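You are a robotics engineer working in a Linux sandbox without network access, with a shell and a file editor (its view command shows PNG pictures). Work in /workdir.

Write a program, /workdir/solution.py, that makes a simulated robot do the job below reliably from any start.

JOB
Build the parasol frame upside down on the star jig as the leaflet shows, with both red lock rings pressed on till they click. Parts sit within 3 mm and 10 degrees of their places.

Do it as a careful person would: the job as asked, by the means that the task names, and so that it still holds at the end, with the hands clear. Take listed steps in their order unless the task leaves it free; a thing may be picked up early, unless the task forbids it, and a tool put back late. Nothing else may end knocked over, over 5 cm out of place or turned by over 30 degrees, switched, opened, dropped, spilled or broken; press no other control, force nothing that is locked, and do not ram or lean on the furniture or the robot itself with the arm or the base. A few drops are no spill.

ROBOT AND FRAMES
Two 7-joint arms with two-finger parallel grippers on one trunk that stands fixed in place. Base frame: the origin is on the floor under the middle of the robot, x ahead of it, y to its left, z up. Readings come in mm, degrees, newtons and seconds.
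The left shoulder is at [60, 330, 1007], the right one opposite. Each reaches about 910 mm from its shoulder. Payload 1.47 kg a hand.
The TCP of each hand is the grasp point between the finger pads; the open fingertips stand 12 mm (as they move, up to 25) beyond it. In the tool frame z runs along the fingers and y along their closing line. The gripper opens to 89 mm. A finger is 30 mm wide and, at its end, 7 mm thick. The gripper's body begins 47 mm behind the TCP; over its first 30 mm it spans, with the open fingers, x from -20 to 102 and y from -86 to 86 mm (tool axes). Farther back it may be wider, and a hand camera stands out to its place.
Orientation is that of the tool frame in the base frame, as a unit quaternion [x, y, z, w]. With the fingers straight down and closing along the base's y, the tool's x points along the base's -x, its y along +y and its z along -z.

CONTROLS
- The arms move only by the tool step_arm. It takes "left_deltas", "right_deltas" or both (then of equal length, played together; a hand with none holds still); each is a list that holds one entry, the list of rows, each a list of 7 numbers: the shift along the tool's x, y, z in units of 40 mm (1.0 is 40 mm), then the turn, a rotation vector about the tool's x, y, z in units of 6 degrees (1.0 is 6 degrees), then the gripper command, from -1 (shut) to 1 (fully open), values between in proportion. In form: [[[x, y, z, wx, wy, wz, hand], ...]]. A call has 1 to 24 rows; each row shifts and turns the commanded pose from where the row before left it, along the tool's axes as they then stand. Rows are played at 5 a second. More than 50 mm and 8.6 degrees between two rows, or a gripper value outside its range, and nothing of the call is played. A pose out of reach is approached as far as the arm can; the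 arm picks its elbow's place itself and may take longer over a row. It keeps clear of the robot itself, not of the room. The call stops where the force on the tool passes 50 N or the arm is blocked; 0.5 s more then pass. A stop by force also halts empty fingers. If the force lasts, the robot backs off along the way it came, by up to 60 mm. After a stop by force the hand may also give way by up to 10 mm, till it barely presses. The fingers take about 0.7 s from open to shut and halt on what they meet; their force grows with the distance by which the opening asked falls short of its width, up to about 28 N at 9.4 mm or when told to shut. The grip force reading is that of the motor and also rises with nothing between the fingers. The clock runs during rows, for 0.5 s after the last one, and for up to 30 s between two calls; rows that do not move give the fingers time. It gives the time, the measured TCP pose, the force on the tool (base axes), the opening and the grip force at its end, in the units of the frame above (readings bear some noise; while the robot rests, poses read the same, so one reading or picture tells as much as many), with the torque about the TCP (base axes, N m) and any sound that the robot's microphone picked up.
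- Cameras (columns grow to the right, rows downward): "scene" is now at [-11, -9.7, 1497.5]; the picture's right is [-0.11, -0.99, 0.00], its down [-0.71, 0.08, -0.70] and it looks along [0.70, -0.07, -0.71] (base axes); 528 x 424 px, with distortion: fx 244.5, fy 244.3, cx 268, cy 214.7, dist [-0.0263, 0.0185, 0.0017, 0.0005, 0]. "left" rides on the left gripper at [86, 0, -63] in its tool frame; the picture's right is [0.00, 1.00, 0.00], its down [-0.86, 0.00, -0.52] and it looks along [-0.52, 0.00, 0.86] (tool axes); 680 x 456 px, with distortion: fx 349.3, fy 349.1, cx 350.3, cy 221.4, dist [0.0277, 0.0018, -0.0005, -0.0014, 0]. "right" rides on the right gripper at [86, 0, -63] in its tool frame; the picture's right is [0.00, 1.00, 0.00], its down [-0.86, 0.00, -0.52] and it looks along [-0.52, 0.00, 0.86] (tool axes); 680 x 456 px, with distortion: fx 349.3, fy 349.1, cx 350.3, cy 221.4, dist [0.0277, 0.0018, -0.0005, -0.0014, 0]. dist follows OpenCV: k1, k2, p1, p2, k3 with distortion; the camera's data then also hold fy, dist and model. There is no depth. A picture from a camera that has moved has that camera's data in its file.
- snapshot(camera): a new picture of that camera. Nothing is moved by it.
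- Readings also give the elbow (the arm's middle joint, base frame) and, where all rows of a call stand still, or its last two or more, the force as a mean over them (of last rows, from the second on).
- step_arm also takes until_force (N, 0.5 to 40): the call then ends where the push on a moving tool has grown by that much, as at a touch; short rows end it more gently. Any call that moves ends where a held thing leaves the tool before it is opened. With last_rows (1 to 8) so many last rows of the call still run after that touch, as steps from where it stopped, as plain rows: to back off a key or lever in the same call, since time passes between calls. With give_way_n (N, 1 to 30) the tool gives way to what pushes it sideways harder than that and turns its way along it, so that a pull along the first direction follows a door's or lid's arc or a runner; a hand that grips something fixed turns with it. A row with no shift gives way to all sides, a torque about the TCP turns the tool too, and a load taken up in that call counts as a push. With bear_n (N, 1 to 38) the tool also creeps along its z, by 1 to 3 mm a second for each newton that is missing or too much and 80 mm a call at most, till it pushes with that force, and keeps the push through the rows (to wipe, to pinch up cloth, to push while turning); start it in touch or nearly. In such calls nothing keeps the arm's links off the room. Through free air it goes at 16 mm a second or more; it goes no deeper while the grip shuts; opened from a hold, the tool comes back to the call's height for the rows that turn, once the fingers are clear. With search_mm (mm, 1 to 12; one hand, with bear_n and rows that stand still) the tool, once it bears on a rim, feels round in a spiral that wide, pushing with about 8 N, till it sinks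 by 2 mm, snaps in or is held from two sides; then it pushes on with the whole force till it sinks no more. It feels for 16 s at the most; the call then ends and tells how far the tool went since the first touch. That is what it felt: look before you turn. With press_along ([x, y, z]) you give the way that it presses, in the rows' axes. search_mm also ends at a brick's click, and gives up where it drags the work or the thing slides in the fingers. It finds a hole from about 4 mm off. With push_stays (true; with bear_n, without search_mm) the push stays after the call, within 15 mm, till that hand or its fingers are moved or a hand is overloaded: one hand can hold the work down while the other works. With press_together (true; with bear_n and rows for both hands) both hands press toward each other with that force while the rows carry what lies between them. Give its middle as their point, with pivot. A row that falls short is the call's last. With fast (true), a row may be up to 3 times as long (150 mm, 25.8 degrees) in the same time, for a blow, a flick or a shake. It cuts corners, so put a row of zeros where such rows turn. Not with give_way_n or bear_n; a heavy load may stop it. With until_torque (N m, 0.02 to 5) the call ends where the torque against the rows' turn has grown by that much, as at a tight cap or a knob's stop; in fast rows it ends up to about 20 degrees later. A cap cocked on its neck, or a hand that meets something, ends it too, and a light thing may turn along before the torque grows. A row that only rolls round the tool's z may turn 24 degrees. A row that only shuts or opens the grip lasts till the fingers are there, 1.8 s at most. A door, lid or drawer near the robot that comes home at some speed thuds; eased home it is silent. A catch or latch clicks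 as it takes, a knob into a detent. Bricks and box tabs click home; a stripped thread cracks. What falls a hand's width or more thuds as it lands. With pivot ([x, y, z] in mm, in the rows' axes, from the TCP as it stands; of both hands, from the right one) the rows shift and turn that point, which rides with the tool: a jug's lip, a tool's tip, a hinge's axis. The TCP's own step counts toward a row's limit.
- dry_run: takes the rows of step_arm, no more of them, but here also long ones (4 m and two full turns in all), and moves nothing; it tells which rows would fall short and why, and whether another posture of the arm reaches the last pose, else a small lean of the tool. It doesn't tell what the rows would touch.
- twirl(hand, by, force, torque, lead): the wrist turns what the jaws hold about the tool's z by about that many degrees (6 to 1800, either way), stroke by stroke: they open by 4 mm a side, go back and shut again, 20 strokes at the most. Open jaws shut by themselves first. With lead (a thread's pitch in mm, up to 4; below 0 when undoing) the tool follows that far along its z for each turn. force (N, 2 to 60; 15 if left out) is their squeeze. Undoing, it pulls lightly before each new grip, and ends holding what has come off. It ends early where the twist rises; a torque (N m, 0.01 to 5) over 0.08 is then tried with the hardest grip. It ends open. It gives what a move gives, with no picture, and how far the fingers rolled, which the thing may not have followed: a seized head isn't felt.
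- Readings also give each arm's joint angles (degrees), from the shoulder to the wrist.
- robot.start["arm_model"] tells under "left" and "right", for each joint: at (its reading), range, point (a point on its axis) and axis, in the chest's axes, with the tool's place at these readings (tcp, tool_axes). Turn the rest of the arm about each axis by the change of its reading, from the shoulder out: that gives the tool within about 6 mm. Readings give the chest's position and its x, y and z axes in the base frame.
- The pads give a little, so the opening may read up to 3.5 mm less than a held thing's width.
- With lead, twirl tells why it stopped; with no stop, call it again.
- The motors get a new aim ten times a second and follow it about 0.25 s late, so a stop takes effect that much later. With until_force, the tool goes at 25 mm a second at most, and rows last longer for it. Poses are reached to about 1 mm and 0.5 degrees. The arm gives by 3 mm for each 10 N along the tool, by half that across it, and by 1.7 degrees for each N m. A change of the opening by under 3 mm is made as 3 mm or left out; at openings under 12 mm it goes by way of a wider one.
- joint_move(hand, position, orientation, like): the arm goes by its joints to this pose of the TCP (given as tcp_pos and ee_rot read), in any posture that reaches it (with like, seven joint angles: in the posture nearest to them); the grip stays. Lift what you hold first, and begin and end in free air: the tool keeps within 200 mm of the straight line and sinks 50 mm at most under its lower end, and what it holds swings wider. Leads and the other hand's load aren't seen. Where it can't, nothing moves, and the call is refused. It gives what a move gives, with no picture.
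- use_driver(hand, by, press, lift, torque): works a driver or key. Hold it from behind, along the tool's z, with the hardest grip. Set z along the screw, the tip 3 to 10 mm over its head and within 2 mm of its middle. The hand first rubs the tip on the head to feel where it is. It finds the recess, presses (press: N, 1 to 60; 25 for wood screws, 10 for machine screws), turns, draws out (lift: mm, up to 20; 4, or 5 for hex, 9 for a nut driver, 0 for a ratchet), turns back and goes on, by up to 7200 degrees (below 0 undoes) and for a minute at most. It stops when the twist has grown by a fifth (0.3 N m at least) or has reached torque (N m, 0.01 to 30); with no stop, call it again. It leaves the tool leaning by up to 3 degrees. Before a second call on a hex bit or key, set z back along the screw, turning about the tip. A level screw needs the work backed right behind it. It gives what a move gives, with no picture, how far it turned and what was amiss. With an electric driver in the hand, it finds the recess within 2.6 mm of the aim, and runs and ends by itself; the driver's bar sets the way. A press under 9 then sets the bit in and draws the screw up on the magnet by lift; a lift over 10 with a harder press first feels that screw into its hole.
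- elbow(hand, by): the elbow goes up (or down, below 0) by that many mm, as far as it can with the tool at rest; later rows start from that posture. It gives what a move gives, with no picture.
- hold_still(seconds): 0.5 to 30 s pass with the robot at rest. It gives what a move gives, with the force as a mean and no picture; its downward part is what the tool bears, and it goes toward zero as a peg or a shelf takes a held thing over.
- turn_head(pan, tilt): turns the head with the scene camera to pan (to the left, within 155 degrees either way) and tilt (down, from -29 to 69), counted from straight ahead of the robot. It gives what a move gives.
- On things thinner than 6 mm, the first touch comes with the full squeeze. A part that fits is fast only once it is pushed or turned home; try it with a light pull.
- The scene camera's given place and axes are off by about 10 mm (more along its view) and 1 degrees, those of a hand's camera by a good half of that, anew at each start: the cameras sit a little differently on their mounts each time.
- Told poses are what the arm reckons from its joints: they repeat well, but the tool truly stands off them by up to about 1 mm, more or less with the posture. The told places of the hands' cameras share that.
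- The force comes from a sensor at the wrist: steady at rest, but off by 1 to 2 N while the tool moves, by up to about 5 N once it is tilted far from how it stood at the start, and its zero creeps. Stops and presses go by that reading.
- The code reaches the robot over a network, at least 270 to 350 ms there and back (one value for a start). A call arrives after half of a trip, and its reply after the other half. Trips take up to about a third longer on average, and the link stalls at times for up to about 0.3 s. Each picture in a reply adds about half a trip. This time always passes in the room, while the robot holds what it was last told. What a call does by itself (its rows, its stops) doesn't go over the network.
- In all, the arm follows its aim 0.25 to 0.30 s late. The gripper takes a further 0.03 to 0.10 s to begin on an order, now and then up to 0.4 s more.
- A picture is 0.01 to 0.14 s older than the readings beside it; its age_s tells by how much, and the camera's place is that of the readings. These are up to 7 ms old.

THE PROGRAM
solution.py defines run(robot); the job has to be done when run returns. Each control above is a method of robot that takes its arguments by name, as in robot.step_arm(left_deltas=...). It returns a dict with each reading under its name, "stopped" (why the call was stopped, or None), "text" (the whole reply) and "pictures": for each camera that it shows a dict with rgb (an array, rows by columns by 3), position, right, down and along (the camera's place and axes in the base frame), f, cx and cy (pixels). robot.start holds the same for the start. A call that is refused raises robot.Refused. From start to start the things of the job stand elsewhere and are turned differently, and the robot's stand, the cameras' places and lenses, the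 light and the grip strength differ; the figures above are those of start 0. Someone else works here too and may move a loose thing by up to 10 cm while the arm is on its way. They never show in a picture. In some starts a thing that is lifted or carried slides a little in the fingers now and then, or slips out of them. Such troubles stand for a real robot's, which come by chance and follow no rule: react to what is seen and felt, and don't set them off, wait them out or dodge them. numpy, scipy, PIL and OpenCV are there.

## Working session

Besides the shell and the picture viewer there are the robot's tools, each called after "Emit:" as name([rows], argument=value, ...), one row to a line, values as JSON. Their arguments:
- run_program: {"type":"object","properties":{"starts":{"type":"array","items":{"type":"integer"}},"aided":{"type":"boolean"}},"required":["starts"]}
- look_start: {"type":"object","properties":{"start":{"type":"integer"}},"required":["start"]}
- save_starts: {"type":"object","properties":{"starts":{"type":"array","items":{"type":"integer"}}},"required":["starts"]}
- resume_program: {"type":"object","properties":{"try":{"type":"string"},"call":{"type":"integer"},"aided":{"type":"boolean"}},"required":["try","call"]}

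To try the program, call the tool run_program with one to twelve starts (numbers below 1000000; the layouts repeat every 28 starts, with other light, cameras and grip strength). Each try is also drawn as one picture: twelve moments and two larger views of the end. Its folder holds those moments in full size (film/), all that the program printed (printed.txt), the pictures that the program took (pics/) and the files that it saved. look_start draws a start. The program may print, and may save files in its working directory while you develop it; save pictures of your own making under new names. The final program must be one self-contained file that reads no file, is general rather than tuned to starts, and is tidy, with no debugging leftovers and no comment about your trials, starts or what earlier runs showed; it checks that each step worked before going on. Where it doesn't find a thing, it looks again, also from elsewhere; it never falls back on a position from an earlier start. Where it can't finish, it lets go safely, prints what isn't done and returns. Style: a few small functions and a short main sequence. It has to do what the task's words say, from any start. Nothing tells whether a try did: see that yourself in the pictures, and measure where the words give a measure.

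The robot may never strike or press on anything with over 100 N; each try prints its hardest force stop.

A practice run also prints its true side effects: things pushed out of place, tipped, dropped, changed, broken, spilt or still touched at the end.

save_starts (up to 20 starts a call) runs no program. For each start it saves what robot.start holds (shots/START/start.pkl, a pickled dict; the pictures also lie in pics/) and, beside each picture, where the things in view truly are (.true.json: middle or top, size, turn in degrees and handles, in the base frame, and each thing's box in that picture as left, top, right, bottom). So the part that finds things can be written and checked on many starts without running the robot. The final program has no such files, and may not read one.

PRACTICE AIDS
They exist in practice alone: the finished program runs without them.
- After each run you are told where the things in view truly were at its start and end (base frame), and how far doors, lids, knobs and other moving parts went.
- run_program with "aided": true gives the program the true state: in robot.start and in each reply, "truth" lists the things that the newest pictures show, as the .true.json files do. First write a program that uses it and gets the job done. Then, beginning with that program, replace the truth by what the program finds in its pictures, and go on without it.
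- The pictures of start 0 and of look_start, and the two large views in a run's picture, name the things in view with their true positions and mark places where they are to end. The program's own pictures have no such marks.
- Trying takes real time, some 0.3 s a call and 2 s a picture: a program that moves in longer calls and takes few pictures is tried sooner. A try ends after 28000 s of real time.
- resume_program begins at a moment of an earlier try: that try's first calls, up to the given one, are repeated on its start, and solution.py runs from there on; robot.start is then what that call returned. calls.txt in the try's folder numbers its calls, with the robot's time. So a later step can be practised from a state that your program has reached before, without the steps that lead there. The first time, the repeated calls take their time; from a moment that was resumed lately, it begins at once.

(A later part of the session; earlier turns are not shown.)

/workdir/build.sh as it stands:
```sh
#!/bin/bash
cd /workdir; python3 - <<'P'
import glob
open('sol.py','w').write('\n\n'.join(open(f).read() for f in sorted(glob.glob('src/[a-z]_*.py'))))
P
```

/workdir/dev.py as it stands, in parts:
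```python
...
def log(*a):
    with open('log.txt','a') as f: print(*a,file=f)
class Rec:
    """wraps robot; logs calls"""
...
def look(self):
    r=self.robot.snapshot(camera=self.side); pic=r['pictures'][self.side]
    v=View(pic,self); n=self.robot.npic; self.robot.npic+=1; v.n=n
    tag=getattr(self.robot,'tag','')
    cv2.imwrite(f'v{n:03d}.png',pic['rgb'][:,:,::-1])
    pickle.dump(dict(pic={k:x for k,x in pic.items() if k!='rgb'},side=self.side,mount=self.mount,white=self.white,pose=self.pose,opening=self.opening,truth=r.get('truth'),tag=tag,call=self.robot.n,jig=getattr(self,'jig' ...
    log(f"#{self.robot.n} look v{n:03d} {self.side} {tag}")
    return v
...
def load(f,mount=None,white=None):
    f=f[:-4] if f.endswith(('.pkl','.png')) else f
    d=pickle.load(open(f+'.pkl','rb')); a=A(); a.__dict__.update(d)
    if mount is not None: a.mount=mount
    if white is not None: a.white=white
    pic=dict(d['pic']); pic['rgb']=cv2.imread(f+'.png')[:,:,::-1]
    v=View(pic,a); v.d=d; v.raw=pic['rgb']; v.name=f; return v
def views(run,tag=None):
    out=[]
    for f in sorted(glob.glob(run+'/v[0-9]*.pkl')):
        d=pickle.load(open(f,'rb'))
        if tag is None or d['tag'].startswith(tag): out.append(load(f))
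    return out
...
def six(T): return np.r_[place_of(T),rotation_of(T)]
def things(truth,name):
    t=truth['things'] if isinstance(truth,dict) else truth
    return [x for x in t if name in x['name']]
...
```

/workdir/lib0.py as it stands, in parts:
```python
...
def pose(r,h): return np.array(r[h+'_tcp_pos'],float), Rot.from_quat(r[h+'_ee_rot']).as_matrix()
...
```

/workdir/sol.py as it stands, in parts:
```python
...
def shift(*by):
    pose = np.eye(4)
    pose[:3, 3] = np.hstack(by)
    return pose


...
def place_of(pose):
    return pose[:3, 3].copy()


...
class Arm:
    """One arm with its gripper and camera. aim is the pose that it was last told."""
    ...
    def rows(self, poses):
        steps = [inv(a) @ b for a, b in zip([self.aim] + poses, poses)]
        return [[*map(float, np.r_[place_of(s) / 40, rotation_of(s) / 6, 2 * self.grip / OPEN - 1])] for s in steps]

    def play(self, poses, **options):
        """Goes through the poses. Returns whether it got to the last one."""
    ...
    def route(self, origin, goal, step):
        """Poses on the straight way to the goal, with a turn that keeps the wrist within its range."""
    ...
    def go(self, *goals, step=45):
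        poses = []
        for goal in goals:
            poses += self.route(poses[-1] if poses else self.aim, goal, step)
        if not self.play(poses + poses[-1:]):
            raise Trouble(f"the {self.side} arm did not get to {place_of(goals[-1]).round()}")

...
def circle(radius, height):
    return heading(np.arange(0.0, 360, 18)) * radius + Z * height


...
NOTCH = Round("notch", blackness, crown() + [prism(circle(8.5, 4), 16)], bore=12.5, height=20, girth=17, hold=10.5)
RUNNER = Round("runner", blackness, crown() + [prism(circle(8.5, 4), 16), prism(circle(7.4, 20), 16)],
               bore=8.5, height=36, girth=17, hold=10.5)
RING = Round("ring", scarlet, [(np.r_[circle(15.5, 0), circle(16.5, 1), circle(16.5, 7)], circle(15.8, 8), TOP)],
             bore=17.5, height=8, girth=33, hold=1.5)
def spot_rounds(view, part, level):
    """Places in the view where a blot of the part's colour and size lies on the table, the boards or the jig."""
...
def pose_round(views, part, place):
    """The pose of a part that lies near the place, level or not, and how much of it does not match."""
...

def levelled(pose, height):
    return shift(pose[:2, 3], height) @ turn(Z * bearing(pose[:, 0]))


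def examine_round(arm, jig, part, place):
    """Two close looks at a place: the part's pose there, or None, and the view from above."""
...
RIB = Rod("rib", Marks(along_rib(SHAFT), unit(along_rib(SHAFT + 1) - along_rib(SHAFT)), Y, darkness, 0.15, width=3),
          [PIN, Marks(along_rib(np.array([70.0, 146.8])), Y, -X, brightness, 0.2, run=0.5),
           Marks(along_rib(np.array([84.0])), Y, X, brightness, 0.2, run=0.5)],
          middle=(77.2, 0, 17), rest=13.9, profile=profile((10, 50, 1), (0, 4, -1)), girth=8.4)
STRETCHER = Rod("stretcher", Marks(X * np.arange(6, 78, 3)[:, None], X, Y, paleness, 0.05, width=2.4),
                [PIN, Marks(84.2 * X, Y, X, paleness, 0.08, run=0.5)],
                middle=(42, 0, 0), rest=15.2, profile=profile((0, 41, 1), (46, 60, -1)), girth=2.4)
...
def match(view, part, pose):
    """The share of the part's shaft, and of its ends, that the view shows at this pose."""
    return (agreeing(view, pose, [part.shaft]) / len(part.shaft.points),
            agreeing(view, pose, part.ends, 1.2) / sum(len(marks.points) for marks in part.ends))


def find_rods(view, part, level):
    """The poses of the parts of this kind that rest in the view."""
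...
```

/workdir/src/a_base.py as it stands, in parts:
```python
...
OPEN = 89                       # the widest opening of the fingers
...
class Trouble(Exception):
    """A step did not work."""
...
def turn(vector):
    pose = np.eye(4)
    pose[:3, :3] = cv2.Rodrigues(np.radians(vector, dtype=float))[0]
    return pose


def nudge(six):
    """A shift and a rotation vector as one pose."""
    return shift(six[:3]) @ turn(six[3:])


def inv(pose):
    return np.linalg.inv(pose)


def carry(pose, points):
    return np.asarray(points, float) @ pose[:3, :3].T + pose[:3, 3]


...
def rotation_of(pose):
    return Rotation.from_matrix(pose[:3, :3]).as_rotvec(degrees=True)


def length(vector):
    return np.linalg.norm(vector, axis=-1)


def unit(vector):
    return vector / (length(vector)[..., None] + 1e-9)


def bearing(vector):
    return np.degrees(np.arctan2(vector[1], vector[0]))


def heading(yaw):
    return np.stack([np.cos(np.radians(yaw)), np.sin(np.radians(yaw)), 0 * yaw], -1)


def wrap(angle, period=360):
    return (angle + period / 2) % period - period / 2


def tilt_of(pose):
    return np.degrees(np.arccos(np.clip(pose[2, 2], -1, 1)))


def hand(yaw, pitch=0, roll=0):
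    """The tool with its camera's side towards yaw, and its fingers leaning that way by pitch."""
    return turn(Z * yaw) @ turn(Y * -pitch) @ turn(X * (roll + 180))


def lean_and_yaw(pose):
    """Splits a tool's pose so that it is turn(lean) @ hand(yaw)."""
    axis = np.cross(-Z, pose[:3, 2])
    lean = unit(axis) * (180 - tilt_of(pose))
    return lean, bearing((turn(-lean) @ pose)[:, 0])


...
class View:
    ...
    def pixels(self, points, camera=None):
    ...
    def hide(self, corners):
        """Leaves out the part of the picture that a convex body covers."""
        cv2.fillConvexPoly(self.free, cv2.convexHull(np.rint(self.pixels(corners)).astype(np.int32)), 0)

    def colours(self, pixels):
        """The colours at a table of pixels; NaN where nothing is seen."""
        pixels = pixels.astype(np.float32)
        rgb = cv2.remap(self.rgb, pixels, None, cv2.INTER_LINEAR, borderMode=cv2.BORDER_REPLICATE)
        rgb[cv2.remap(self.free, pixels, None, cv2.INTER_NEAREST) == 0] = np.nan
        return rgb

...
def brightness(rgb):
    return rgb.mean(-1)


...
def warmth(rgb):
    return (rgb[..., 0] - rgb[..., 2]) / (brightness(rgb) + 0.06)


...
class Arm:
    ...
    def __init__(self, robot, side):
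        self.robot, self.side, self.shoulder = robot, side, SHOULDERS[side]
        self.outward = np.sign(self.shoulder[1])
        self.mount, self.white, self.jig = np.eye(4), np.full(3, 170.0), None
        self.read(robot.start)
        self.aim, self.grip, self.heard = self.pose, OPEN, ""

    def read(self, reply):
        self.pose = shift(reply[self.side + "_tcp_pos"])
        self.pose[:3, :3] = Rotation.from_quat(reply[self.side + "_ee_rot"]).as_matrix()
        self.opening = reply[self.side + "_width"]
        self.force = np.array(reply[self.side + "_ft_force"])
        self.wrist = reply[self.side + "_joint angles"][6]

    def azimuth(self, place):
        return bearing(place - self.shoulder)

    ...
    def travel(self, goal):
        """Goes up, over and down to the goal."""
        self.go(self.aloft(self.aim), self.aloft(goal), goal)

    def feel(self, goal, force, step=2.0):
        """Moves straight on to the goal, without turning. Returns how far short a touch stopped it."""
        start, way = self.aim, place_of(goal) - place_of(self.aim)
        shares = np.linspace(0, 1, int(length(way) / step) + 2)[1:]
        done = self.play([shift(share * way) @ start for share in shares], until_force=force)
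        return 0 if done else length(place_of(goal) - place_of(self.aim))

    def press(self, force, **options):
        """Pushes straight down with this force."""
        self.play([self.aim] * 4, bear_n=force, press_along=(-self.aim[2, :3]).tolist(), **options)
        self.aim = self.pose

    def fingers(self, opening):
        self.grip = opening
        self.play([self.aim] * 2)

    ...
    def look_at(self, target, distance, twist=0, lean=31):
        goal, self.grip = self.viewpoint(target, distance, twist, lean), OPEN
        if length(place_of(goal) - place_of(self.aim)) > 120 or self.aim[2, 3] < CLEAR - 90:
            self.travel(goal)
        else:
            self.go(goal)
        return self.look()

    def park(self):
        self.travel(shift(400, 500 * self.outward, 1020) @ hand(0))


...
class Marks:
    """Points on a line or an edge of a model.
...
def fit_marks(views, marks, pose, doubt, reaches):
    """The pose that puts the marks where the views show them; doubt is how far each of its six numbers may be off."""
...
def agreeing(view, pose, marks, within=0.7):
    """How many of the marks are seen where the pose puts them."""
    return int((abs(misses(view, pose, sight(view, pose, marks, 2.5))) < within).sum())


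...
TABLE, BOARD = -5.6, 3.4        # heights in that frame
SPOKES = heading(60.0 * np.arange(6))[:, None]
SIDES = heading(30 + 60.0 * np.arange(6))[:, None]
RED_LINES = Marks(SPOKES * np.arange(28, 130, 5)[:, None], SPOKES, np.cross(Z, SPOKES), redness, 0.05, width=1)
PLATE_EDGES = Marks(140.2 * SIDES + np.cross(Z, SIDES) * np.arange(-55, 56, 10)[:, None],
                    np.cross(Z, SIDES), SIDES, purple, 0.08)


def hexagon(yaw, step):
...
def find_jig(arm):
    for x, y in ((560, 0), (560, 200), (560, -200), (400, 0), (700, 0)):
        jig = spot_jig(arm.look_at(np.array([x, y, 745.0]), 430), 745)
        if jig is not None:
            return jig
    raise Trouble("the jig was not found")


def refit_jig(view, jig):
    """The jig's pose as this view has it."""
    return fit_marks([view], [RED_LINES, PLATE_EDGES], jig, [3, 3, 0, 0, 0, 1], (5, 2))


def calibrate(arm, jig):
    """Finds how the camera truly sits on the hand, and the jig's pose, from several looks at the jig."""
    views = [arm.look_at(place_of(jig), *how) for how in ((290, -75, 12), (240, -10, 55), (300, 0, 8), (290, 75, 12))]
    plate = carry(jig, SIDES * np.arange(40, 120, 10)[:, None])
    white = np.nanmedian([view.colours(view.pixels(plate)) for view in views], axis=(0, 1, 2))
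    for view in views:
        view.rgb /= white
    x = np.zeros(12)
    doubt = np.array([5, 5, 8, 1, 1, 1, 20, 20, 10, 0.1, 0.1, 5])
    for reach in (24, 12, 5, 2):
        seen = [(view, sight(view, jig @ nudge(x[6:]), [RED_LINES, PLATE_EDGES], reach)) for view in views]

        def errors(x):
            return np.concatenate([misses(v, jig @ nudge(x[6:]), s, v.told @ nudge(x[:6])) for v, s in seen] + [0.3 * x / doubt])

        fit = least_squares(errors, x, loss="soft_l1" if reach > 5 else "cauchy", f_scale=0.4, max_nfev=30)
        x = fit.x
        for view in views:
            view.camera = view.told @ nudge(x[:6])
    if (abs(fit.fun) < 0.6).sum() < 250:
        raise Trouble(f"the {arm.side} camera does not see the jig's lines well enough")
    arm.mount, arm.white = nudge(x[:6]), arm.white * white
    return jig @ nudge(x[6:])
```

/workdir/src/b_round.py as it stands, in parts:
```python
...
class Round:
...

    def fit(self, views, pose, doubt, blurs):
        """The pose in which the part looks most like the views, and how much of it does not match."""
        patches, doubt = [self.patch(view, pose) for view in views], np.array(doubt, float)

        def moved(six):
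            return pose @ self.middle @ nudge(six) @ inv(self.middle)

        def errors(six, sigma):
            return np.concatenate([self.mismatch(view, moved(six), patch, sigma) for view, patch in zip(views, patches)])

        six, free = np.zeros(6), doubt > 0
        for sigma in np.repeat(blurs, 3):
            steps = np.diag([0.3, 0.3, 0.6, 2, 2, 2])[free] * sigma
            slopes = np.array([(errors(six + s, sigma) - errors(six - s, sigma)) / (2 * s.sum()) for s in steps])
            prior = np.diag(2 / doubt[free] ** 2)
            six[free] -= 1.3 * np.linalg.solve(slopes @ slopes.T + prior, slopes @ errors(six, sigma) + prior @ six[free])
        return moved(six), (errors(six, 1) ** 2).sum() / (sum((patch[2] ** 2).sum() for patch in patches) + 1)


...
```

```bash
cd /workdir && sed -n 3,5p runs/016_start6/log.txt; cut -c1-200 runs/016_start6/log.txt | tail -n +3 | awk 'NR%2==0' | head -70
```

```text
#3 step_arm left n=24  t=13.6 [399.6, 462.2, 1033.1] F [0.1, 0.0, -0.1] w 88.8 gf 0.0 j7 -26.8  
#4 step_arm left n=7  t=15.9 [401.0, 499.8, 1019.5] F [-0.1, -0.2, -0.1] w 88.8 gf 0.0 j7 -8.6  
415 -15 -180 903 str 587 strain 0.33 [ 596.  -15. 1078.] every row is in reach
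#4 step_arm left n=7  t=15.9 [401.0, 499.8, 1019.5] F [-0.1, -0.2, -0.1] w 88.8 gf 0.0 j7 -8.6  
415 -15 -180 793 str 577 strain 0.27 [596. -15. 968.] every row is in reach
415 -15 -150 793 str 502 strain 0.04 [572.  76. 968.] every row is in reach
415 -15 -120 793 str 409 strain 0.00 [506. 142. 968.] every row is in reach
415 -15 -90 793 str 323 strain 0.06 [415. 166. 968.] every row is in reach
415 -15 -60 793 str 280 strain 0.46 [324. 142. 968.] every row is in reach
415 -15 -30 793 str 279 strain 0.47 [258.  76. 968.] every row is in reach
415 -15 0 793 str 320 strain 0.08 [234. -15. 968.] every row is in reach
415 -15 30 793 str 404 strain 0.00 [ 258. -106.  968.] every row is in reach
415 -15 60 793 str 498 strain 0.02 [ 324. -172.  968.] every row is in reach
415 -15 90 793 str 574 strain 0.26 [ 415. -196.  968.] every row is in reach
415 -15 120 793 str 617 strain 0.69 [ 506. -172.  968.] every row is in reach
415 -15 150 793 str 618 strain 0.71 [ 572. -106.  968.] every row is in reach
515 -15 -150 793 str 595 strain 0.42 [672.  76. 968.] every row is in reach
515 -15 -120 793 str 503 strain 0.00 [606. 142. 968.] every row is in reach
515 -15 -90 793 str 413 strain 0.00 [515. 166. 968.] every row is in reach
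515 -15 -60 793 str 358 strain 0.00 [424. 142. 968.] every row is in reach
515 -15 -30 793 str 349 strain 0.05 [358.  76. 968.] every row is in reach
515 -15 0 793 str 378 strain 0.00 [334. -15. 968.] every row is in reach
515 -15 30 793 str 454 strain 0.00 [ 358. -106.  968.] every row is in reach
515 -15 60 793 str 548 strain 0.00 [ 424. -172.  968.] every row is in reach
515 -15 90 793 str 632 strain 0.88 [ 515. -196.  968.] every row is in reach
565 85 -150 793 str 615 strain 0.67 [722. 176. 968.] every row is in reach
565 85 -120 793 str 529 strain 0.00 [656. 242. 968.] every row is in reach
565 85 -90 793 str 435 strain 0.00 [565. 266. 968.] every row is in reach
565 85 -60 793 str 364 strain 0.00 [474. 242. 968.] every row is in reach
565 85 -30 793 str 340 strain 0.12 [408. 176. 968.] every row is in reach
565 85 0 793 str 352 strain 0.00 [384.  85. 968.] every row is in reach
565 85 30 793 str 412 strain 0.00 [408.  -6. 968.] every row is in reach
565 85 60 793 str 503 strain 0.00 [474. -72. 968.] every row is in reach
565 85 90 793 str 594 strain 0.41 [565. -96. 968.] every row is in reach
350 330 -180 793 str 418 strain 0.60 [531. 330. 968.] every row is in reach
350 330 -150 793 str 400 strain 0.41 [507. 421. 968.] every row is in reach
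350 330 -120 793 str 349 strain 0.22 [441. 487. 968.] every row is in reach
350 330 -90 793 str 272 strain 0.35 [350. 511. 968.] every row is in reach
350 330 -60 793 str 181 strain 0.89 [259. 487. 968.] every row is in reach
350 330 -30 793 str 105 strain 1.45 [193. 421. 968.] left hand would fall short: row 3 (row 3: joint 2, 4 at its end (1 is at the shoulder); short by 111.0 mm and 0.0 degrees; another posture of the a
350 330 0 793 str 108 strain 1.77 [169. 330. 968.] left hand would fall short: row 2, 3 (row 2: joint 4 at its end (1 is at the shoulder); short by 28.0 mm and 6.0 degrees; another posture of the arm 
350 330 30 793 str 105 strain 1.45 [193. 239. 968.] left hand would fall short: row 3 (row 3: joint 4 at its end (1 is at the shoulder); short by 106.0 mm and 0.0 degrees; another posture of the arm r
350 330 60 793 str 181 strain 0.89 [259. 173. 968.] every row is in reach
350 330 90 793 str 272 strain 0.35 [350. 149. 968.] every row is in reach
350 330 120 793 str 349 strain 0.22 [441. 173. 968.] every row is in reach
350 330 150 793 str 400 strain 0.41 [507. 239. 968.] every row is in reach
280 270 -180 793 str 352 strain 0.51 [461. 270. 968.] every row is in reach
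280 270 -150 793 str 320 strain 0.35 [437. 361. 968.] every row is in reach
280 270 -120 793 str 261 strain 0.45 [371. 427. 968.] every row is in reach
280 270 -90 793 str 181 strain 0.90 [280. 451. 968.] every row is in reach
280 270 -60 793 str 91 strain 1.44 [189. 427. 968.] left hand would fall short: row 3 (row 3: joint 2, 4 at its end (1 is at the shoulder); short by 111.0 mm and 0.0 degrees; another posture of the ar
280 270 -30 793 str 58 strain 2.00 [123. 361. 968.] left hand would fall short: row 2, 3 (row 2: joint 2, 4 at its end (1 is at the shoulder); short by 54.0 mm and 11.0 degrees; no clear posture reach
280 270 0 793 str 58 strain 1.99 [ 99. 270. 968.] left hand would fall short: row 2, 3 (row 2: joint 2, 4 at its end (1 is at the shoulder); short by 63.0 mm and 11.0 degrees; no clear posture reaches
280 270 30 793 str 92 strain 1.43 [123. 179. 968.] left hand would fall short: row 3 (row 3: joint 4 at its end (1 is at the shoulder); short by 71.0 mm and 0.0 degrees; another posture of the arm rea
280 270 60 793 str 183 strain 0.89 [189. 113. 968.] every row is in reach
280 270 90 793 str 263 strain 0.45 [280.  89. 968.] every row is in reach
280 270 120 793 str 321 strain 0.35 [371. 113. 968.] every row is in reach
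280 270 150 793 str 352 strain 0.52 [437. 179. 968.] every row is in reach
```

```bash
cd /workdir && tail -3 runs/015_start6/calls.txt | cut -c1-400; cat > solution.py <<'E'
import sys; sys.path.insert(0,'/workdir')
from dev import *
def run(robot):
    R=Rec(robot); a=Arm(R,'left'); a.grip=47
    G=shift(-60*a.aim[:3,2])@a.aim
    r=robot.dry_run(left_deltas=[a.rows(a.route(a.aim,G,45))]); print(r['text'])
    try: a.go(G)
    except Trouble as e: print(e)
    print(place_of(G)); print('\n'.join(l for l in R.last['text'].split('\n') if not l.startswith(('right','chest','head'))))
    for i in range(2): a.play([a.aim]*3); print(R.last['left_tcp_pos'],R.last['left_joint angles'])
E
```

```text
182 415.4 s snapshot
183 418.0 s step_arm
184 420.0 s step_arm
```

Emit:
resume_program(try="015_start6", call=183, aided=true)

```text
start 6: the program ran to its end; ended at 423 s after 4 calls; force stops 0; side effects: none; picture: runs/017_start6/film.png
truly, at the start (base frame, mm): star jig middle [515.0, -15.0, 797.0], turned -90.0 degrees; wide notch middle [351.0, 327.0, 752.0], turned 131.0 degrees; wide runner middle [610.0, -281.0, 762.0], turned 48.0 degrees; curved rib middle [526.0, 357.0, 785.0], turned -5.0 degrees; silver stretcher middle [496.0, -232.0, 761.0], turned -6.0 degrees; curved rib middle [524.0, 331.0, 785.0], turned -5.0 degrees; silver stretcher middle [493.0, -258.0, 761.0], turned -6.0 degrees; curved rib middle [521.0, 305.0, 785.0], turned -5.0 degrees; silver stretcher middle [491.0, -283.0, 761.0], turned -6.0 degrees; curved rib middle [519.0, 279.0, 785.0], turned -5.0 degrees; silver stretcher middle [488.0, -309.0, 761.0], turned -6.0 degrees; curved rib middle [516.0, 253.0, 785.0], turned -5.0 degrees; silver stretcher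 middle [485.0, -335.0, 761.0], turned -6.0 degrees; curved rib middle [514.0, 227.0, 785.0], turned -5.0 degrees; silver stretcher middle [483.0, -361.0, 761.0], turned -6.0 degrees; red lock ring middle [392.0, 264.0, 753.0], turned -95.0 degrees
truly, at the end (base frame, mm): star jig middle [513.0, -14.0, 797.0], turned -90.0 degrees; wide notch middle [513.0, -14.0, 770.0], turned 174.0 degrees; wide runner middle [610.0, -281.0, 762.0], turned 48.0 degrees; curved rib middle [513.0, -100.0, 795.0], turned -89.0 degrees; silver stretcher middle [496.0, -232.0, 761.0], turned -6.0 degrees; curved rib middle [588.0, -56.0, 795.0], turned -30.0 degrees; silver stretcher middle [493.0, -258.0, 761.0], turned -6.0 degrees; curved rib middle [436.0, -57.0, 796.0], turned -148.0 degrees; silver stretcher middle [491.0, -283.0, 761.0], turned -6.0 degrees; curved rib middle [439.0, 29.0, 795.0], turned 152.0 degrees; silver stretcher middle [488.0, -309.0, 761.0], turned -6.0 degrees; curved rib middle [513.0, 72.0, 795.0], turned 91.0 degrees; silver stretcher middle [485.0, -335.0, 761.0], turned -6.0 degrees; curved rib middle [587.0, 29.0, 795.0], turned 30.0 degrees; silver stretcher middle [483.0, -361.0, 761.0], turned -6.0 degrees; red lock ring middle [513.0, -14.0, 778.0], turned -163.0 degrees
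every row is in reach
the left arm did not get to [465.   8. 835.]
[465.09   8.2  835.19]
clock: 420.3
left_tcp_pos: [462.9, 8.3, 825.4]
left_ee_rot: [0.863, -0.266, 0.423, 0.075]
left_ft_force: [-0.4, -0.7, -0.4]
left_torque: [0.05, -0.06, 0.1]
left_width: 47.2
left_finger_force: 0.0
left_joint angles: [61.6, 24.6, -13.9, 149.5, 19.2, -42.6, -2.9]
left_elbow: [150.9, 187.9, 1252.1]
left joints allow a turn about the tool's z of: [300.0, -280.0]
[463.1, 8.2, 825.3] [61.6, 24.6, -13.9, 149.4, 19.2, -42.6, -2.9]
[463.1, 8.2, 825.3] [61.6, 24.6, -13.9, 149.4, 19.2, -42.6, -2.9]
```

```bash
cd /workdir && python3 - <<'E'
s=open('src/a_base.py').read()
a=s.index("    def press(self, force"); b=s.index("    def fingers(self, opening)")
s=s[:a]+s[b:]
a=s.index("def refit_jig"); b=s.index("def calibrate")
s=s[:a]+'''def sight_jig(arm, view):
    """The jig's pose as this view has it. The jig is loose, so the arm keeps track of it."""
    jig = fit_marks([view], JIG_MARKS, arm.jig, [4, 4, 1, 0.1, 0.1, 1], (9, 4, 2))
    if agreeing(view, jig, JIG_MARKS) < 30:
        raise Trouble("the jig is not where it was")
    arm.jig = levelled(jig, arm.jig[2, 3])
    return jig


'''+s[b:]
s=s.replace("[RED_LINES, PLATE_EDGES], reach","JIG_MARKS, reach")
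s=s.replace('''RED_LINES = Marks(SPOKES * np.arange(28, 130, 5)[:, None], SPOKES, np.cross(Z, SPOKES), redness, 0.05, width=1)
PLATE_EDGES = Marks(140.2 * SIDES + np.cross(Z, SIDES) * np.arange(-55, 56, 10)[:, None],
                    np.cross(Z, SIDES), SIDES, purple, 0.08)
''','''RED_LINES = Marks(SPOKES * np.arange(28, 130, 5)[:, None], SPOKES, np.cross(Z, SPOKES), redness, 0.05, width=1)
PLATE_EDGES = Marks(140.2 * SIDES + np.cross(Z, SIDES) * np.arange(-55, 56, 10)[:, None],
                    np.cross(Z, SIDES), SIDES, purple, 0.08)
JIG_MARKS = [RED_LINES, PLATE_EDGES]
''')
s=s.replace('''def hand(yaw, pitch=0''','''def levelled(pose, height):
    return shift(pose[:2, 3], height) @ turn(Z * bearing(pose[:, 0]))


def hand(yaw, pitch=0''')
s=s.replace('''    arm.mount, arm.white = nudge(x[:6]), arm.white * white
    return jig @ nudge(x[6:])''','''    jig = jig @ nudge(x[6:])
    arm.mount, arm.white, arm.jig = nudge(x[:6]), arm.white * white, levelled(jig, jig[2, 3])''')
open('src/a_base.py','w').write(s)
s=open('src/b_round.py').read()
s=s.replace("def fit(self, views, pose, doubt, blurs):","def fit(self, views, pose, doubt, blurs, yaw=0):")
s=s.replace('''        """The pose in which the part looks most like the views, and how much of it does not match."""
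''','''        """The pose in which the part looks most like the views, and how much of it does not match.

        doubt is how far the pose may be off along and about the part's axes, turned by yaw.
        """
        axes = self.middle @ turn(Z * yaw)
''')
s=s.replace("return pose @ self.middle @ nudge(six) @ inv(self.middle)","return pose @ axes @ nudge(six) @ inv(axes)")
open('src/b_round.py','w').write(s)
E
cat > t2.py <<'E'
from dev import *
for r in ('runs/015_start6',):
  for v in views(r):
    if not v.d['tag'].startswith(('after','inhand','down')): continue
    J0=shift(512.7,-14,745)@turn(Z*30.1)
    o=[]
    for doubt in ([4,4,0,0,0,1],[4,4,1,.1,.1,1],[4,4,3,1,1,1]):
        j=fit_marks([v],JIG_MARKS,J0,doubt,(9,4,2)); o.append(six(inv(J0)@j@shift(Z*20))-[0,0,20,0,0,0]); n=agreeing(v,j,JIG_MARKS)
    print('%-13s'%v.d['tag'],'%4.0f'%lean_and_yaw(v.tool)[1],o[0][[0,1,5]],o[1],o[2],n)
E
./build.sh; python3 t2.py
```

```text
inhand notch   -31 [ 0.55 -0.95 -0.13] [ 0.54 -1.18 -0.75  0.33 -0.13 -0.14] [ 0.54 -1.18 -0.74  0.33 -0.13 -0.14] 104
down notch     -30 [-0.73  0.32  0.17] [-0.73  0.15 -0.66  0.34 -0.1   0.18] [-0.73  0.14 -0.66  0.35 -0.1   0.18] 110
after notch    -37 [-0.81  0.46  0.15] [-0.77  0.1  -0.54  0.35 -0.1   0.18] [-0.77  0.1  -0.54  0.35 -0.1   0.18] 152
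inhand rib 0    29 [ 0.36 -0.01  0.35] [ 0.25 -0.4  -0.26  0.41 -0.08  0.07] [ 0.25 -0.41 -0.26  0.41 -0.09  0.07] 81
down rib 0      30 [-0.19  0.96  0.16] [ 0.23 -0.21  0.03  0.43 -0.12  0.05] [ 0.23 -0.22  0.03  0.43 -0.13  0.05] 80
after rib 0     30 [0.34 0.05 0.28] [ 0.27 -0.13 -0.14  0.39 -0.   -0.01] [ 0.27 -0.13 -0.14  0.39 -0.   -0.01] 140
inhand rib 1    90 [-0.06  0.65  0.08] [0.81 0.59 0.1  0.4  0.12 0.04] [0.81 0.59 0.1  0.41 0.12 0.04] 82
down rib 1      90 [0.51 0.78 0.23] [ 0.86  0.59 -0.21  0.43  0.09  0.05] [ 0.86  0.59 -0.21  0.43  0.09  0.05] 77
after rib 1     90 [0.5  0.33 0.19] [ 0.58  0.37  0.19  0.36  0.12 -0.02] [ 0.58  0.37  0.19  0.36  0.13 -0.02] 140
inhand rib 2   150 [ 1.   -0.08  0.12] [ 0.73  0.1   2.72  0.08  0.16 -0.01] [ 0.73  0.1   2.72  0.09  0.17 -0.01] 79
down rib 2     151 [ 1.77 -0.36  1.4 ] [ 0.62  0.29  2.6   0.07  0.15 -0.02] [ 0.62  0.29  2.6   0.08  0.16 -0.03] 69
after rib 2    151 [ 2.02 -2.79 -0.06] [ 0.27  0.05  2.93  0.02  0.03 -0.07] [ 0.27  0.05  2.93  0.02  0.03 -0.07] 139
inhand rib 3  -150 [-0.65  0.78  0.01] [-0.68  0.71  0.02  0.04  0.26 -0.  ] [-0.69  0.7   0.02  0.04  0.28 -0.  ] 79
down rib 3    -151 [-0.72  1.04  0.04] [-0.78  0.86  0.02  0.05  0.36 -0.03] [-0.78  0.85  0.01  0.06  0.38 -0.03] 75
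after rib 3   -151 [-0.66  0.51 -0.08] [-0.7   0.49  0.1   0.06  0.13 -0.04] [-0.7   0.49  0.1   0.06  0.13 -0.04] 133
inhand rib 4   -90 [-0.79  0.14  0.06] [-0.81  0.07  0.14 -0.13  0.08  0.03] [-0.81  0.07  0.14 -0.14  0.09  0.03] 79
down rib 4     -89 [-1.07  0.17  0.06] [-1.04  0.17 -0.09 -0.12  0.05  0.03] [-1.04  0.16 -0.09 -0.13  0.06  0.03] 72
after rib 4    -89 [-0.5   0.34 -0.05] [-0.69 -0.03  0.37  0.03 -0.02 -0.04] [-0.69 -0.03  0.37  0.03 -0.02 -0.04] 130
inhand rib 5   -30 [-0.4  -0.32  0.1 ] [-0.61 -0.31 -0.23  0.01 -0.18  0.03] [-0.62 -0.32 -0.23  0.   -0.19  0.03] 76
down rib 5     -30 [-0.1  -0.51  0.16] [-0.27 -0.42 -0.37 -0.1  -0.23  0.06] [-0.27 -0.42 -0.39 -0.13 -0.25  0.05] 66
after rib 5    -31 [-0.43  0.05  0.12] [-0.4  -0.15  0.19  0.37 -0.16 -0.09] [-0.4  -0.16  0.19  0.38 -0.17 -0.11] 111
inhand ring    -41 [-0.86  0.91  0.03] [-0.94  0.49 -0.5   0.14 -0.16  0.17] [-0.98  0.47 -0.49  0.16 -0.19  0.18] 58
down ring      -34 [-1.05  0.7   0.16] [-1.02  0.47 -0.58  0.32 -0.13  0.18] [-1.03  0.46 -0.58  0.32 -0.13  0.18] 71
```

```bash
cd /workdir && sed -i 's/\[4, 4, 1, 0.1, 0.1, 1\], (9, 4, 2)/[4, 4, 2, 0.3, 0.3, 1], (9, 4, 2)/' src/a_base.py && cat > src/c_take.py <<'E'
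# ---------------------------------------------------------------- handling hubs and rings

POST_TOP, COLLAR, SHOULDER = 108, 14, 61.5      # heights in the jig's frame
CORNER = np.array([-15, 0, 24.4])               # the fingertips' lower corner, when the fingers lean towards the camera


def ground_under(jig, pose):
    """The height of what a level part in about this pose lies on: the plate, a board or the table."""
    x, y, z = place_of(inv(jig) @ pose)
    if (SIDES @ [x, y, 0]).max() < 140:
        return jig[2, 3]
    return jig[2, 3] + min((TABLE, BOARD), key=lambda level: abs(level - z))


def examine_round(arm, part, place):
    """Two close looks at a place: the part's pose there, or None, and the view from above."""
    views = [arm.look_at(place, 210, -40, 12), arm.look_at(place, 190)]
    pose, mismatch = pose_round(views, part, place)
    if mismatch > 0.3 or not TABLE - 5 < pose[2, 3] - arm.jig[2, 3] < 25:
        return None, views[1]
    if tilt_of(pose) < 8.5:
        return part.fit(views, levelled(pose, ground_under(arm.jig, pose)), [2, 2, 0, 0, 0, 5], [0.8])[0], views[1]
    sunk = max(arm.jig[2, 3] + TABLE + 16 * np.sin(np.radians(tilt_of(pose))) - pose[2, 3], 0)
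    return part.fit(views, shift(Z * sunk) @ pose, [2, 2, 0, 3, 3, 5], [0.8])[0], views[1]


def lookouts(arm):
    """Places to look down on, first where this arm's parts are usually laid out."""
    offsets = (-50, 320), (-200, 200), (100, 350), (-150, 480), (0, 0), (-80, -200)
    return [place_of(arm.jig) + [x, y * arm.outward, 0] for x, y in offsets]


def find_round(arm, part):
    for lookout in lookouts(arm):
        spots = spot_rounds(arm.look_at(lookout, 380), part, arm.jig[2, 3])
        spots = [(length(place - lookout) / 500 - score, place) for score, place in spots if length(place - place_of(arm.jig)) > 40]
        for _, place in sorted(spots, key=lambda spot: spot[0])[:2]:
            pose, view = examine_round(arm, part, place)
            if pose is not None:
                return pose, view
    raise Trouble(f"no {part.name} was found")


def clutter(view, grasp, part, level):
    """How uneven, by the view, the ground is where the fingertips come down."""
    spots = [[(x, side * (part.girth / 2 + y), 0) for x in range(-12, 13, 2)] for side in (-1, 1) for y in range(2, 19, 2)]
    under = shift(carry(grasp, CORNER)[:2], level) @ turn(Z * lean_and_yaw(grasp)[1])
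    rgb = np.nan_to_num(view.colours(view.pixels(carry(under, spots))), nan=0.5)
    return warmth(rgb).std() + np.log(brightness(rgb) + 0.05).std()


def awkward(arm, pose):
    return arm.strain(pose) ** 2 + abs(wrap(lean_and_yaw(pose)[1] - arm.azimuth(place_of(pose)))) / 200


def round_grasp(arm, part, pose, view):
    """The best way to hold the part by the fingertips' corners, unless a grasp like it has failed."""
    grasps = []
    for yaw, pitch in itertools.product(range(0, 360, 10), (45, 39) if tilt_of(pose) > 1 else (45,)):
        grasp = pose @ shift(Z * part.hold) @ hand(yaw, pitch) @ shift(-CORNER)
        tips = carry(grasp, [(x, y * (part.girth / 2 + 13), 24.4) for x in (-15, 15) for y in (-1, 1)])
        strain = max(arm.strain(grasp), arm.strain(shift(Z * 50) @ grasp))
        if strain < 0.95 and tilt_of(grasp) > 124 and tips[:, 2].min() > arm.jig[2, 3] + TABLE + 1:
            skew = abs(wrap(yaw, 60)) / 100 if part is not RING else 5 * clutter(view, grasp, part, pose[2, 3])
            failed = sum(length(place_of(grasp - other)) < 30 and grasp[:3, 1] @ other[:3, 1] > 0.9 for other in arm.failed)
            grasps.append((awkward(arm, grasp) + skew + 3 * abs(grasp[2, 1]) + (45 - pitch) / 40 + failed, grasp))
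    if not grasps:
        raise Trouble(f"the {part.name} lies out of reach")
    return min(grasps, key=lambda grasp: grasp[0])[1]


def shut_on(arm, part, grasp, slack):
    """Lowers the fingers to the grasp, shuts them on the part and lifts it. Returns the hand's pose as it shut."""
    arm.go(shift(Z * 20) @ grasp)
    if arm.feel(grasp, 3, step=3) < slack:
        arm.fingers(0)
    arm.taken_at = arm.pose
    arm.go(shift(Z * 60) @ arm.aim, step=20)
    if abs(arm.opening - part.girth + 0.5) > 2:
        arm.failed.append(grasp)
        raise Trouble(f"the {part.name} is not in the fingers")
    return arm.taken_at


def take_round(arm, part, pose, view):
    """Picks the part up. Returns its pose in the hand."""
    grasp = round_grasp(arm, part, pose, view)
    arm.grip = part.girth + 30
    arm.travel(shift(Z * 50) @ grasp)
    seen, mismatch = part.fit([arm.look()], pose, [4, 4, 0, 0, 0, 5], [3, 1])
    if mismatch > 0.35 or length(place_of(seen - pose)) > 4:
        raise Trouble(f"the {part.name} has moved")
    arm.grip = part.girth + (8 if part is RING else 12)
    return inv(shut_on(arm, part, shift(place_of(seen - pose)) @ grasp, 3 if part is RING else 6)) @ seen


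def in_hand(view, part, held):
    """Where the held part sits in the fingers, by the view. The pads centre it and set it square."""
    middle = place_of(held @ part.middle) * [1, 0, 1]
    held = shift(middle) @ turn(np.degrees(np.cross(held[:3, 2], unit(held[:3, 2] * [1, 0, 1])))) @ shift(-place_of(held)) @ held
    doubt = [4, 1, 1, 0, 3, 0] if part is RING else [4, 1, 2, 0, 8, 10]
    pose, mismatch = part.fit([view], view.tool @ held @ inv(part.middle), doubt, [3, 1.5, 0.8], bearing(held[1, :2]) + 90)
    if mismatch > 0.35:
        raise Trouble(f"the {part.name} is not seen in the fingers")
    return inv(view.tool) @ pose


def over_post(arm, jig, part, held, height):
    """The easiest pose of the hand that holds a part on the post's axis, a hub with its slots over the red lines."""
    poses = [jig @ shift(Z * height) @ turn(Z * yaw) @ inv(held) for yaw in range(0, 360, 10 if part is RING else 60)]
    return min(poses, key=lambda pose: awkward(arm, pose) + length(rotation_of(inv(arm.aim) @ pose)) / 300)


def thread(arm, part, held, height):
    """Slides the held part down the post to this height, presses a ring home, and lets go."""
    held = in_hand(arm.look(), part, held)
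    arm.travel(over_post(arm, arm.jig, part, held, POST_TOP + 12))
    view = arm.look()
    jig, held = sight_jig(arm, view), in_hand(view, part, held)
    arm.go(over_post(arm, jig, part, held, POST_TOP + 6))
    seat = shift((height - POST_TOP - 6) * jig[:3, 2]) @ arm.aim
    short = arm.feel(shift(-3 * Z) @ seat, 6, step=3)
    if part is RING and short < 20:
        arm.heard = ""
        arm.feel(shift(-16 * Z) @ seat, 33, step=0.7)
    arm.fingers(part.girth + 10)
    arm.go(shift(Z * 30) @ arm.aim, step=20)


def on_post(arm, part, height):
    """The part's pose on the post, or None, with the view and whether it sits where it belongs."""
    view = arm.look_at(carry(arm.jig, Z * height), 200, 0, 50)
    jig = sight_jig(arm, view)
    view.hide(carry(jig, np.r_[circle(6.5 if height < SHOULDER else 4.5, height + part.height), circle(4.5, POST_TOP)]))
    poses = [jig @ shift(Z * height) @ turn(Z * yaw) for yaw in ([0] if part is RING else [0, 20, 40])]
    pose, mismatch = min((part.fit([view], pose, [0.5, 0.5, 6, 0, 0, 20], [3, 1.5, 0.8]) for pose in poses), key=lambda fit: fit[1])
    off = inv(jig) @ pose
    log('on_post', six(off), mismatch)
    home = abs(off[2, 3] - height) < 2.5 and (part is RING or abs(wrap(bearing(off[:, 0]), 60)) < 5)
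    return (pose if mismatch < 0.4 else None), view, home and mismatch < 0.4
E
cat > src/e_rods.py <<'E'
# ---------------------------------------------------------------- handling ribs and stretchers

HAND_BOXES = np.array([[(-22, -52, -77), (102, 52, -47)], [(-30, -52, -160), (30, 52, -77)],
                       [(-56, -17, -115), (-33, 17, -78)], [(-15, -20, -47), (15, 20, 24.4)]])


def clearance(pose, points):
    """How near the hand in this pose comes to the points."""
    points = carry(inv(pose), points)[:, None]
    return length(np.maximum(HAND_BOXES[:, 0] - points, points - HAND_BOXES[:, 1]).clip(0)).min()


def rod_seat(part, spoke):
    """A rod's place in the jig's frame."""
    height, slope = (COLLAR, -1.5) if part is RIB else (SHOULDER, 21)
    return turn(Z * 60 * spoke) @ shift(11.3, 0, height + 5) @ turn(Y * slope)


def rod_grip(arm, part, pose, spoke):
    """The easiest way to bring a rod to its seat: its pose in the hand, and how it is tilted when it is let go."""
    if part is RIB:
        grips = [(shift(RIB.middle) @ hand(0, pitch) @ shift(11, 0, -21.5), abs(pitch)) for pitch in range(-15, 21, 5)]
    else:
        grips = [(shift(38, 0, -8) @ hand(0, pitch) @ shift(-CORNER), abs(pitch - 30)) for pitch in range(20, 51, 5)]
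    post, ways = carry(arm.jig, Z * np.arange(POST_TOP, 60, -8)[:, None]), []
    for (grip, lean), lift, roll in itertools.product(grips, range(0, 25, 6) if part is RIB else [0], (0, -5, 5)):
        tilt = turn(Y * -lift) @ turn(X * roll)
        place = arm.jig @ rod_seat(part, spoke) @ tilt @ grip
        strain = max(map(arm.strain, (pose @ grip, shift(Z * 70) @ pose @ grip, place, shift(Z * 20) @ place)))
        if strain < 0.97 and clearance(place, post) > 8:
            ways.append((strain ** 2 + lift / 10 + abs(roll) / 4 + lean / 40, inv(grip), tilt))
    if not ways:
        raise Trouble(f"the {part.name}'s place is out of reach")
    return min(ways, key=lambda way: way[0])[1:]


def find_rod(arm, part):
    """The pose of a rod that rests in its rack."""
    for lookout in lookouts(arm):
        rods = find_rods(arm.look_at(lookout, 330), part, arm.jig[2, 3] + part.rest)
        rods = [pose for pose in rods if length(place_of(pose - arm.jig)) > 100]
        if rods:
            return min(rods, key=lambda pose: length(place_of(pose - arm.jig)))
    raise Trouble(f"no {part.name} was found")


def take_rod(arm, part, pose, held):
    """Picks the rod up. Returns its pose in the hand."""
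    arm.grip = OPEN
    arm.travel(shift(Z * 45) @ pose @ inv(held))
    view = arm.look()
    pose = fit_marks([view], part.marks, pose, [4, 4, 0.4, 0, 0, 3], (7, 4, 2))
    if min(match(view, part, pose)) < 0.55:
        raise Trouble(f"the {part.name} has moved")
    arm.grip = 15
    return inv(shut_on(arm, part, pose @ inv(held), 2)) @ pose


def insert(arm, part, held, spoke, tilt):
    """Lays the held rod into its slot and lets go."""
    seat, out = rod_seat(part, spoke) @ tilt, arm.jig[:3, :3] @ heading(60.0 * spoke)
    arm.travel(shift(Z * 20 + 3 * out) @ arm.jig @ seat @ inv(held))
    arm.robot.extra = dict(held=held, S=seat)
    view = arm.look()
    jig = sight_jig(arm, view)
    if part is RIB:
        held = inv(view.tool) @ fit_marks([view], [part.shaft], view.tool @ held, [0, 2, 0, 0, 0, 2], (4, 2))
    else:
        held = held @ shift(-Y * carry(held, part.middle)[1])
    goal = jig @ seat @ inv(held)
    arm.go(shift(Z * 9 + 1.2 * out) @ goal, step=10)
    short = arm.feel(shift(-Z) @ goal, 2, step=1)
    log('short', short)
    arm.look()
    arm.fingers(16)
    arm.go(shift(Z * 40) @ arm.aim, step=20)


def on_spoke(arm, part, spoke):
    """The pose of the rod on this spoke, or None, and whether it sits where it belongs."""
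    arm.fingers(OPEN)
    arm.look()
    view = arm.look_at(carry(arm.jig @ rod_seat(part, spoke), 40 * X), 200)
    seat = sight_jig(arm, view) @ rod_seat(part, spoke)
    pose = fit_marks([view], part.marks, seat, [4, 4, 0, 0, 0, 3], (7, 4, 2))
    log('on_spoke', six(inv(seat) @ pose), match(view, part, pose))
    return pose, True
E
sed -i 's/self.aim, self.grip, self.heard = self.pose, OPEN, ""/self.aim, self.grip, self.heard, self.failed = self.pose, OPEN, "", []/' src/a_base.py
./build.sh; cat >> dev.py <<'E'
sol.log=log; sol.six=six
def tr(R,name,near=None):
    t=things(R.truth,name) if R.truth else []
    if near is not None and t: t=[min(t,key=lambda t:length(np.array(t['centre'])-near))]
    return [(t['centre'],t['yaw'],t.get('tilt'),t['foot_top_z']) for t in t]
def save(R,name,*arms):
    pickle.dump((R.n,[{k:v for k,v in a.__dict__.items() if k!='robot'} for a in arms]),open(name+'.ck','wb')); log('CHECK',name,R.n)
def restore(R,f,*arms):
    n,ds=pickle.load(open('/workdir/runs/'+f+'.ck','rb')); R.n=n
    for a,d in zip(arms,ds): a.__dict__.update(d)
E
cat > solution.py <<'E'
import sys; sys.path.insert(0,'/workdir')
from dev import *
def mount(R,a,part,height):
    n=part.name
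    R.tag='find '+n; pose,v=find_round(a,part); log('pose',six(pose),tilt_of(pose))
    R.tag='pre '+n; held=take_round(a,part,pose,v); log('held',six(held))
    R.tag='inhand '+n; thread(a,part,held,height)
    R.tag='after '+n; p,v,home=on_post(a,part,height); print(n,home,'click' in a.heard,tr(R,n,place_of(a.jig)))
def rod(R,a,part,k):
    n=part.name; R.tag='find '+n
    pose=find_rod(a,part); held,tilt=rod_grip(a,part,pose,k)
    R.tag='pre '+n; held=take_rod(a,part,pose,held); log('held',six(held))
    R.tag='inhand %s %d'%(n,k); insert(a,part,held,k,tilt)
    R.tag='after %s %d'%(n,k); on_spoke(a,part,k); S=a.jig@rod_seat(part,k); t=tr(R,n,carry(S,part.middle))[0]
    print(n,k,carry(inv(a.jig@turn(Z*60*k)),t[0]).round(1),t[0][2],round(wrap(t[1]-bearing(S[:,0]))),t[2])
def run(robot):
    R=Rec(robot); L,Rt=Arm(R,'left'),Arm(R,'right')
    Rt.park(); R.tag='over'
    jig=find_jig(L)
    R.tag='cal'; calibrate(L,jig)
    mount(R,L,NOTCH,COLLAR); save(R,'notch',L,Rt)
    for k in range(6): rod(R,L,RIB,k)
    save(R,'ribs',L,Rt)
    mount(R,L,RING,COLLAR+9); 
    L.park(); R.tag='cal'; calibrate(Rt,L.jig); save(R,'ring',L,Rt)
    mount(R,Rt,RUNNER,SHOULDER); save(R,'runner',L,Rt)
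    for k in range(6): rod(R,Rt,STRETCHER,k)
    save(R,'stretchers',L,Rt)
    mount(R,Rt,RING,SHOULDER+9); Rt.park()
E
```

```text
(no output)
```

Emit:
run_program(starts=[6,25], aided=true)

```text
start 6: the program crashed; ended at 122 s after 48 calls; force stops 0; side effects: par rib5 is still touched; picture: runs/018_start6/film.png
truly, at the start (base frame, mm): star jig middle [515.0, -15.0, 797.0], turned -90.0 degrees; wide notch middle [351.0, 327.0, 752.0], turned 131.0 degrees; wide runner middle [610.0, -281.0, 762.0], turned 48.0 degrees; curved rib middle [526.0, 357.0, 785.0], turned -5.0 degrees; silver stretcher middle [496.0, -232.0, 761.0], turned -6.0 degrees; curved rib middle [524.0, 331.0, 785.0], turned -5.0 degrees; silver stretcher middle [493.0, -258.0, 761.0], turned -6.0 degrees; curved rib middle [521.0, 305.0, 785.0], turned -5.0 degrees; silver stretcher middle [491.0, -283.0, 761.0], turned -6.0 degrees; curved rib middle [519.0, 279.0, 785.0], turned -5.0 degrees; silver stretcher middle [488.0, -309.0, 761.0], turned -6.0 degrees; curved rib middle [516.0, 253.0, 785.0], turned -5.0 degrees; silver stretcher middle [485.0, -335.0, 761.0], turned -6.0 degrees; curved rib middle [514.0, 227.0, 785.0], turned -5.0 degrees; silver stretcher middle [483.0, -361.0, 761.0], turned -6.0 degrees; red lock ring middle [392.0, 264.0, 753.0], turned -95.0 degrees
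truly, at the end (base frame, mm): star jig middle [515.0, -15.0, 797.0], turned -90.0 degrees; wide notch middle [515.0, -15.0, 770.0], turned -90.0 degrees; wide runner middle [610.0, -281.0, 762.0], turned 48.0 degrees; curved rib middle [526.0, 357.0, 785.0], turned -5.0 degrees; silver stretcher middle [496.0, -232.0, 761.0], turned -6.0 degrees; curved rib middle [523.0, 331.0, 785.0], turned -5.0 degrees; silver stretcher middle [493.0, -258.0, 761.0], turned -6.0 degrees; curved rib middle [521.0, 305.0, 785.0], turned -5.0 degrees; silver stretcher middle [491.0, -283.0, 761.0], turned -6.0 degrees; curved rib middle [519.0, 279.0, 785.0], turned -5.0 degrees; silver stretcher middle [488.0, -309.0, 761.0], turned -6.0 degrees; curved rib middle [516.0, 253.0, 785.0], turned -5.0 degrees; silver stretcher middle [485.0, -335.0, 761.0], turned -6.0 degrees; curved rib middle [544.0, 150.0, 913.0], turned 8.0 degrees; silver stretcher middle [483.0, -361.0, 761.0], turned -6.0 degrees; red lock ring middle [392.0, 264.0, 753.0], turned -95.0 degrees
notch True False [([515.0, -15.0, 770.0], -90.0, 0, [760.0, 780.0])]
Traceback (most recent call last):
  File "solution.py", line 22, in run
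    for k in range(6): rod(R,L,RIB,k)
                       ~~~^^^^^^^^^^^
  File "solution.py", line 13, in rod
    R.tag='inhand %s %d'%(n,k); insert(a,part,held,k,tilt)
                                ~~~~~~^^^^^^^^^^^^^^^^^^^^
  File "/workdir/sol.py", line 876, in insert
    arm.travel(shift(Z * 20 + 3 * out) @ arm.jig @ seat @ inv(held))
    ~~~~~~~~~~^^^^^^^^^^^^^^^^^^^^^^^^^^^^^^^^^^^^^^^^^^^^^^^^^^^^^^
  File "/workdir/sol.py", line 264, in travel
    self.go(self.aloft(self.aim), self.aloft(goal), goal)
    ~~~~~~~^^^^^^^^^^^^^^^^^^^^^^^^^^^^^^^^^^^^^^^^^^^^^^
  File "/workdir/sol.py", line 253, in go
    raise Trouble(f"the {self.side} arm did not get to {place_of(goals[-1]).round()}")
sol.Trouble: the left arm did not get to [603.  37. 825.]

start 25: the program crashed; ended at 157 s after 67 calls; force stops 0; side effects: par rib5 is still touched; picture: runs/018_start25/film.png
truly, at the start (base frame, mm): star jig middle [615.0, -15.0, 797.0], turned -90.0 degrees; wide notch middle [451.0, 236.0, 750.0], turned 180.0 degrees; wide runner middle [539.0, -413.0, 758.0], turned 107.0 degrees; curved rib middle [625.0, 340.0, 785.0], turned 0.0 degrees; silver stretcher middle [654.0, -220.0, 761.0], turned -3.0 degrees; curved rib middle [625.0, 314.0, 785.0], turned 0.0 degrees; silver stretcher middle [653.0, -246.0, 761.0], turned -3.0 degrees; curved rib middle [625.0, 288.0, 785.0], turned 0.0 degrees; silver stretcher middle [651.0, -272.0, 761.0], turned -3.0 degrees; curved rib middle [625.0, 262.0, 785.0], turned 0.0 degrees; silver stretcher middle [650.0, -298.0, 761.0], turned -3.0 degrees; curved rib middle [625.0, 236.0, 785.0], turned 0.0 degrees; silver stretcher middle [649.0, -324.0, 761.0], turned -3.0 degrees; curved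 rib middle [625.0, 210.0, 785.0], turned 0.0 degrees; silver stretcher middle [648.0, -350.0, 761.0], turned -3.0 degrees; red lock ring middle [458.0, 373.0, 744.0], turned 43.0 degrees
truly, at the end (base frame, mm): star jig middle [598.0, -10.0, 797.0], turned -90.0 degrees; wide notch middle [599.0, -10.0, 770.0], turned 88.0 degrees; wide runner middle [539.0, -413.0, 758.0], turned 107.0 degrees; curved rib middle [625.0, 340.0, 785.0], turned 0.0 degrees; curved rib middle [625.0, 314.0, 785.0], turned 0.0 degrees; curved rib middle [625.0, 288.0, 785.0], turned 0.0 degrees; curved rib middle [625.0, 262.0, 785.0], turned 0.0 degrees; curved rib middle [672.0, 32.0, 792.0], turned 30.0 degrees; curved rib middle [612.0, 72.0, 813.0], turned 90.0 degrees; red lock ring middle [458.0, 373.0, 744.0], turned 43.0 degrees; red lock ring middle [456.0, -255.0, 744.0], turned -58.0 degrees; curved rib holder middle [595.0, 275.0, 775.0], turned -90.0 degrees; parasol leaflet middle [950.0, -35.0, 873.0], turned -85.0 degrees; stretcher holder middle [632.0, -284.0, 752.0], turned -93.0 degrees
notch True False [([615.0, -15.0, 770.0], 90.0, 0, [760.0, 780.0])]
rib 0 [77.6 13.3 46.4] 792.0 0 0
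Traceback (most recent call last):
  File "solution.py", line 22, in run
    for k in range(6): rod(R,L,RIB,k)
                       ~~~^^^^^^^^^^^
  File "solution.py", line 13, in rod
    R.tag='inhand %s %d'%(n,k); insert(a,part,held,k,tilt)
                                ~~~~~~^^^^^^^^^^^^^^^^^^^^
  File "/workdir/sol.py", line 879, in insert
    jig = sight_jig(arm, view)
  File "/workdir/sol.py", line 417, in sight_jig
    raise Trouble("the jig is not where it was")
sol.Trouble: the jig is not where it was
```

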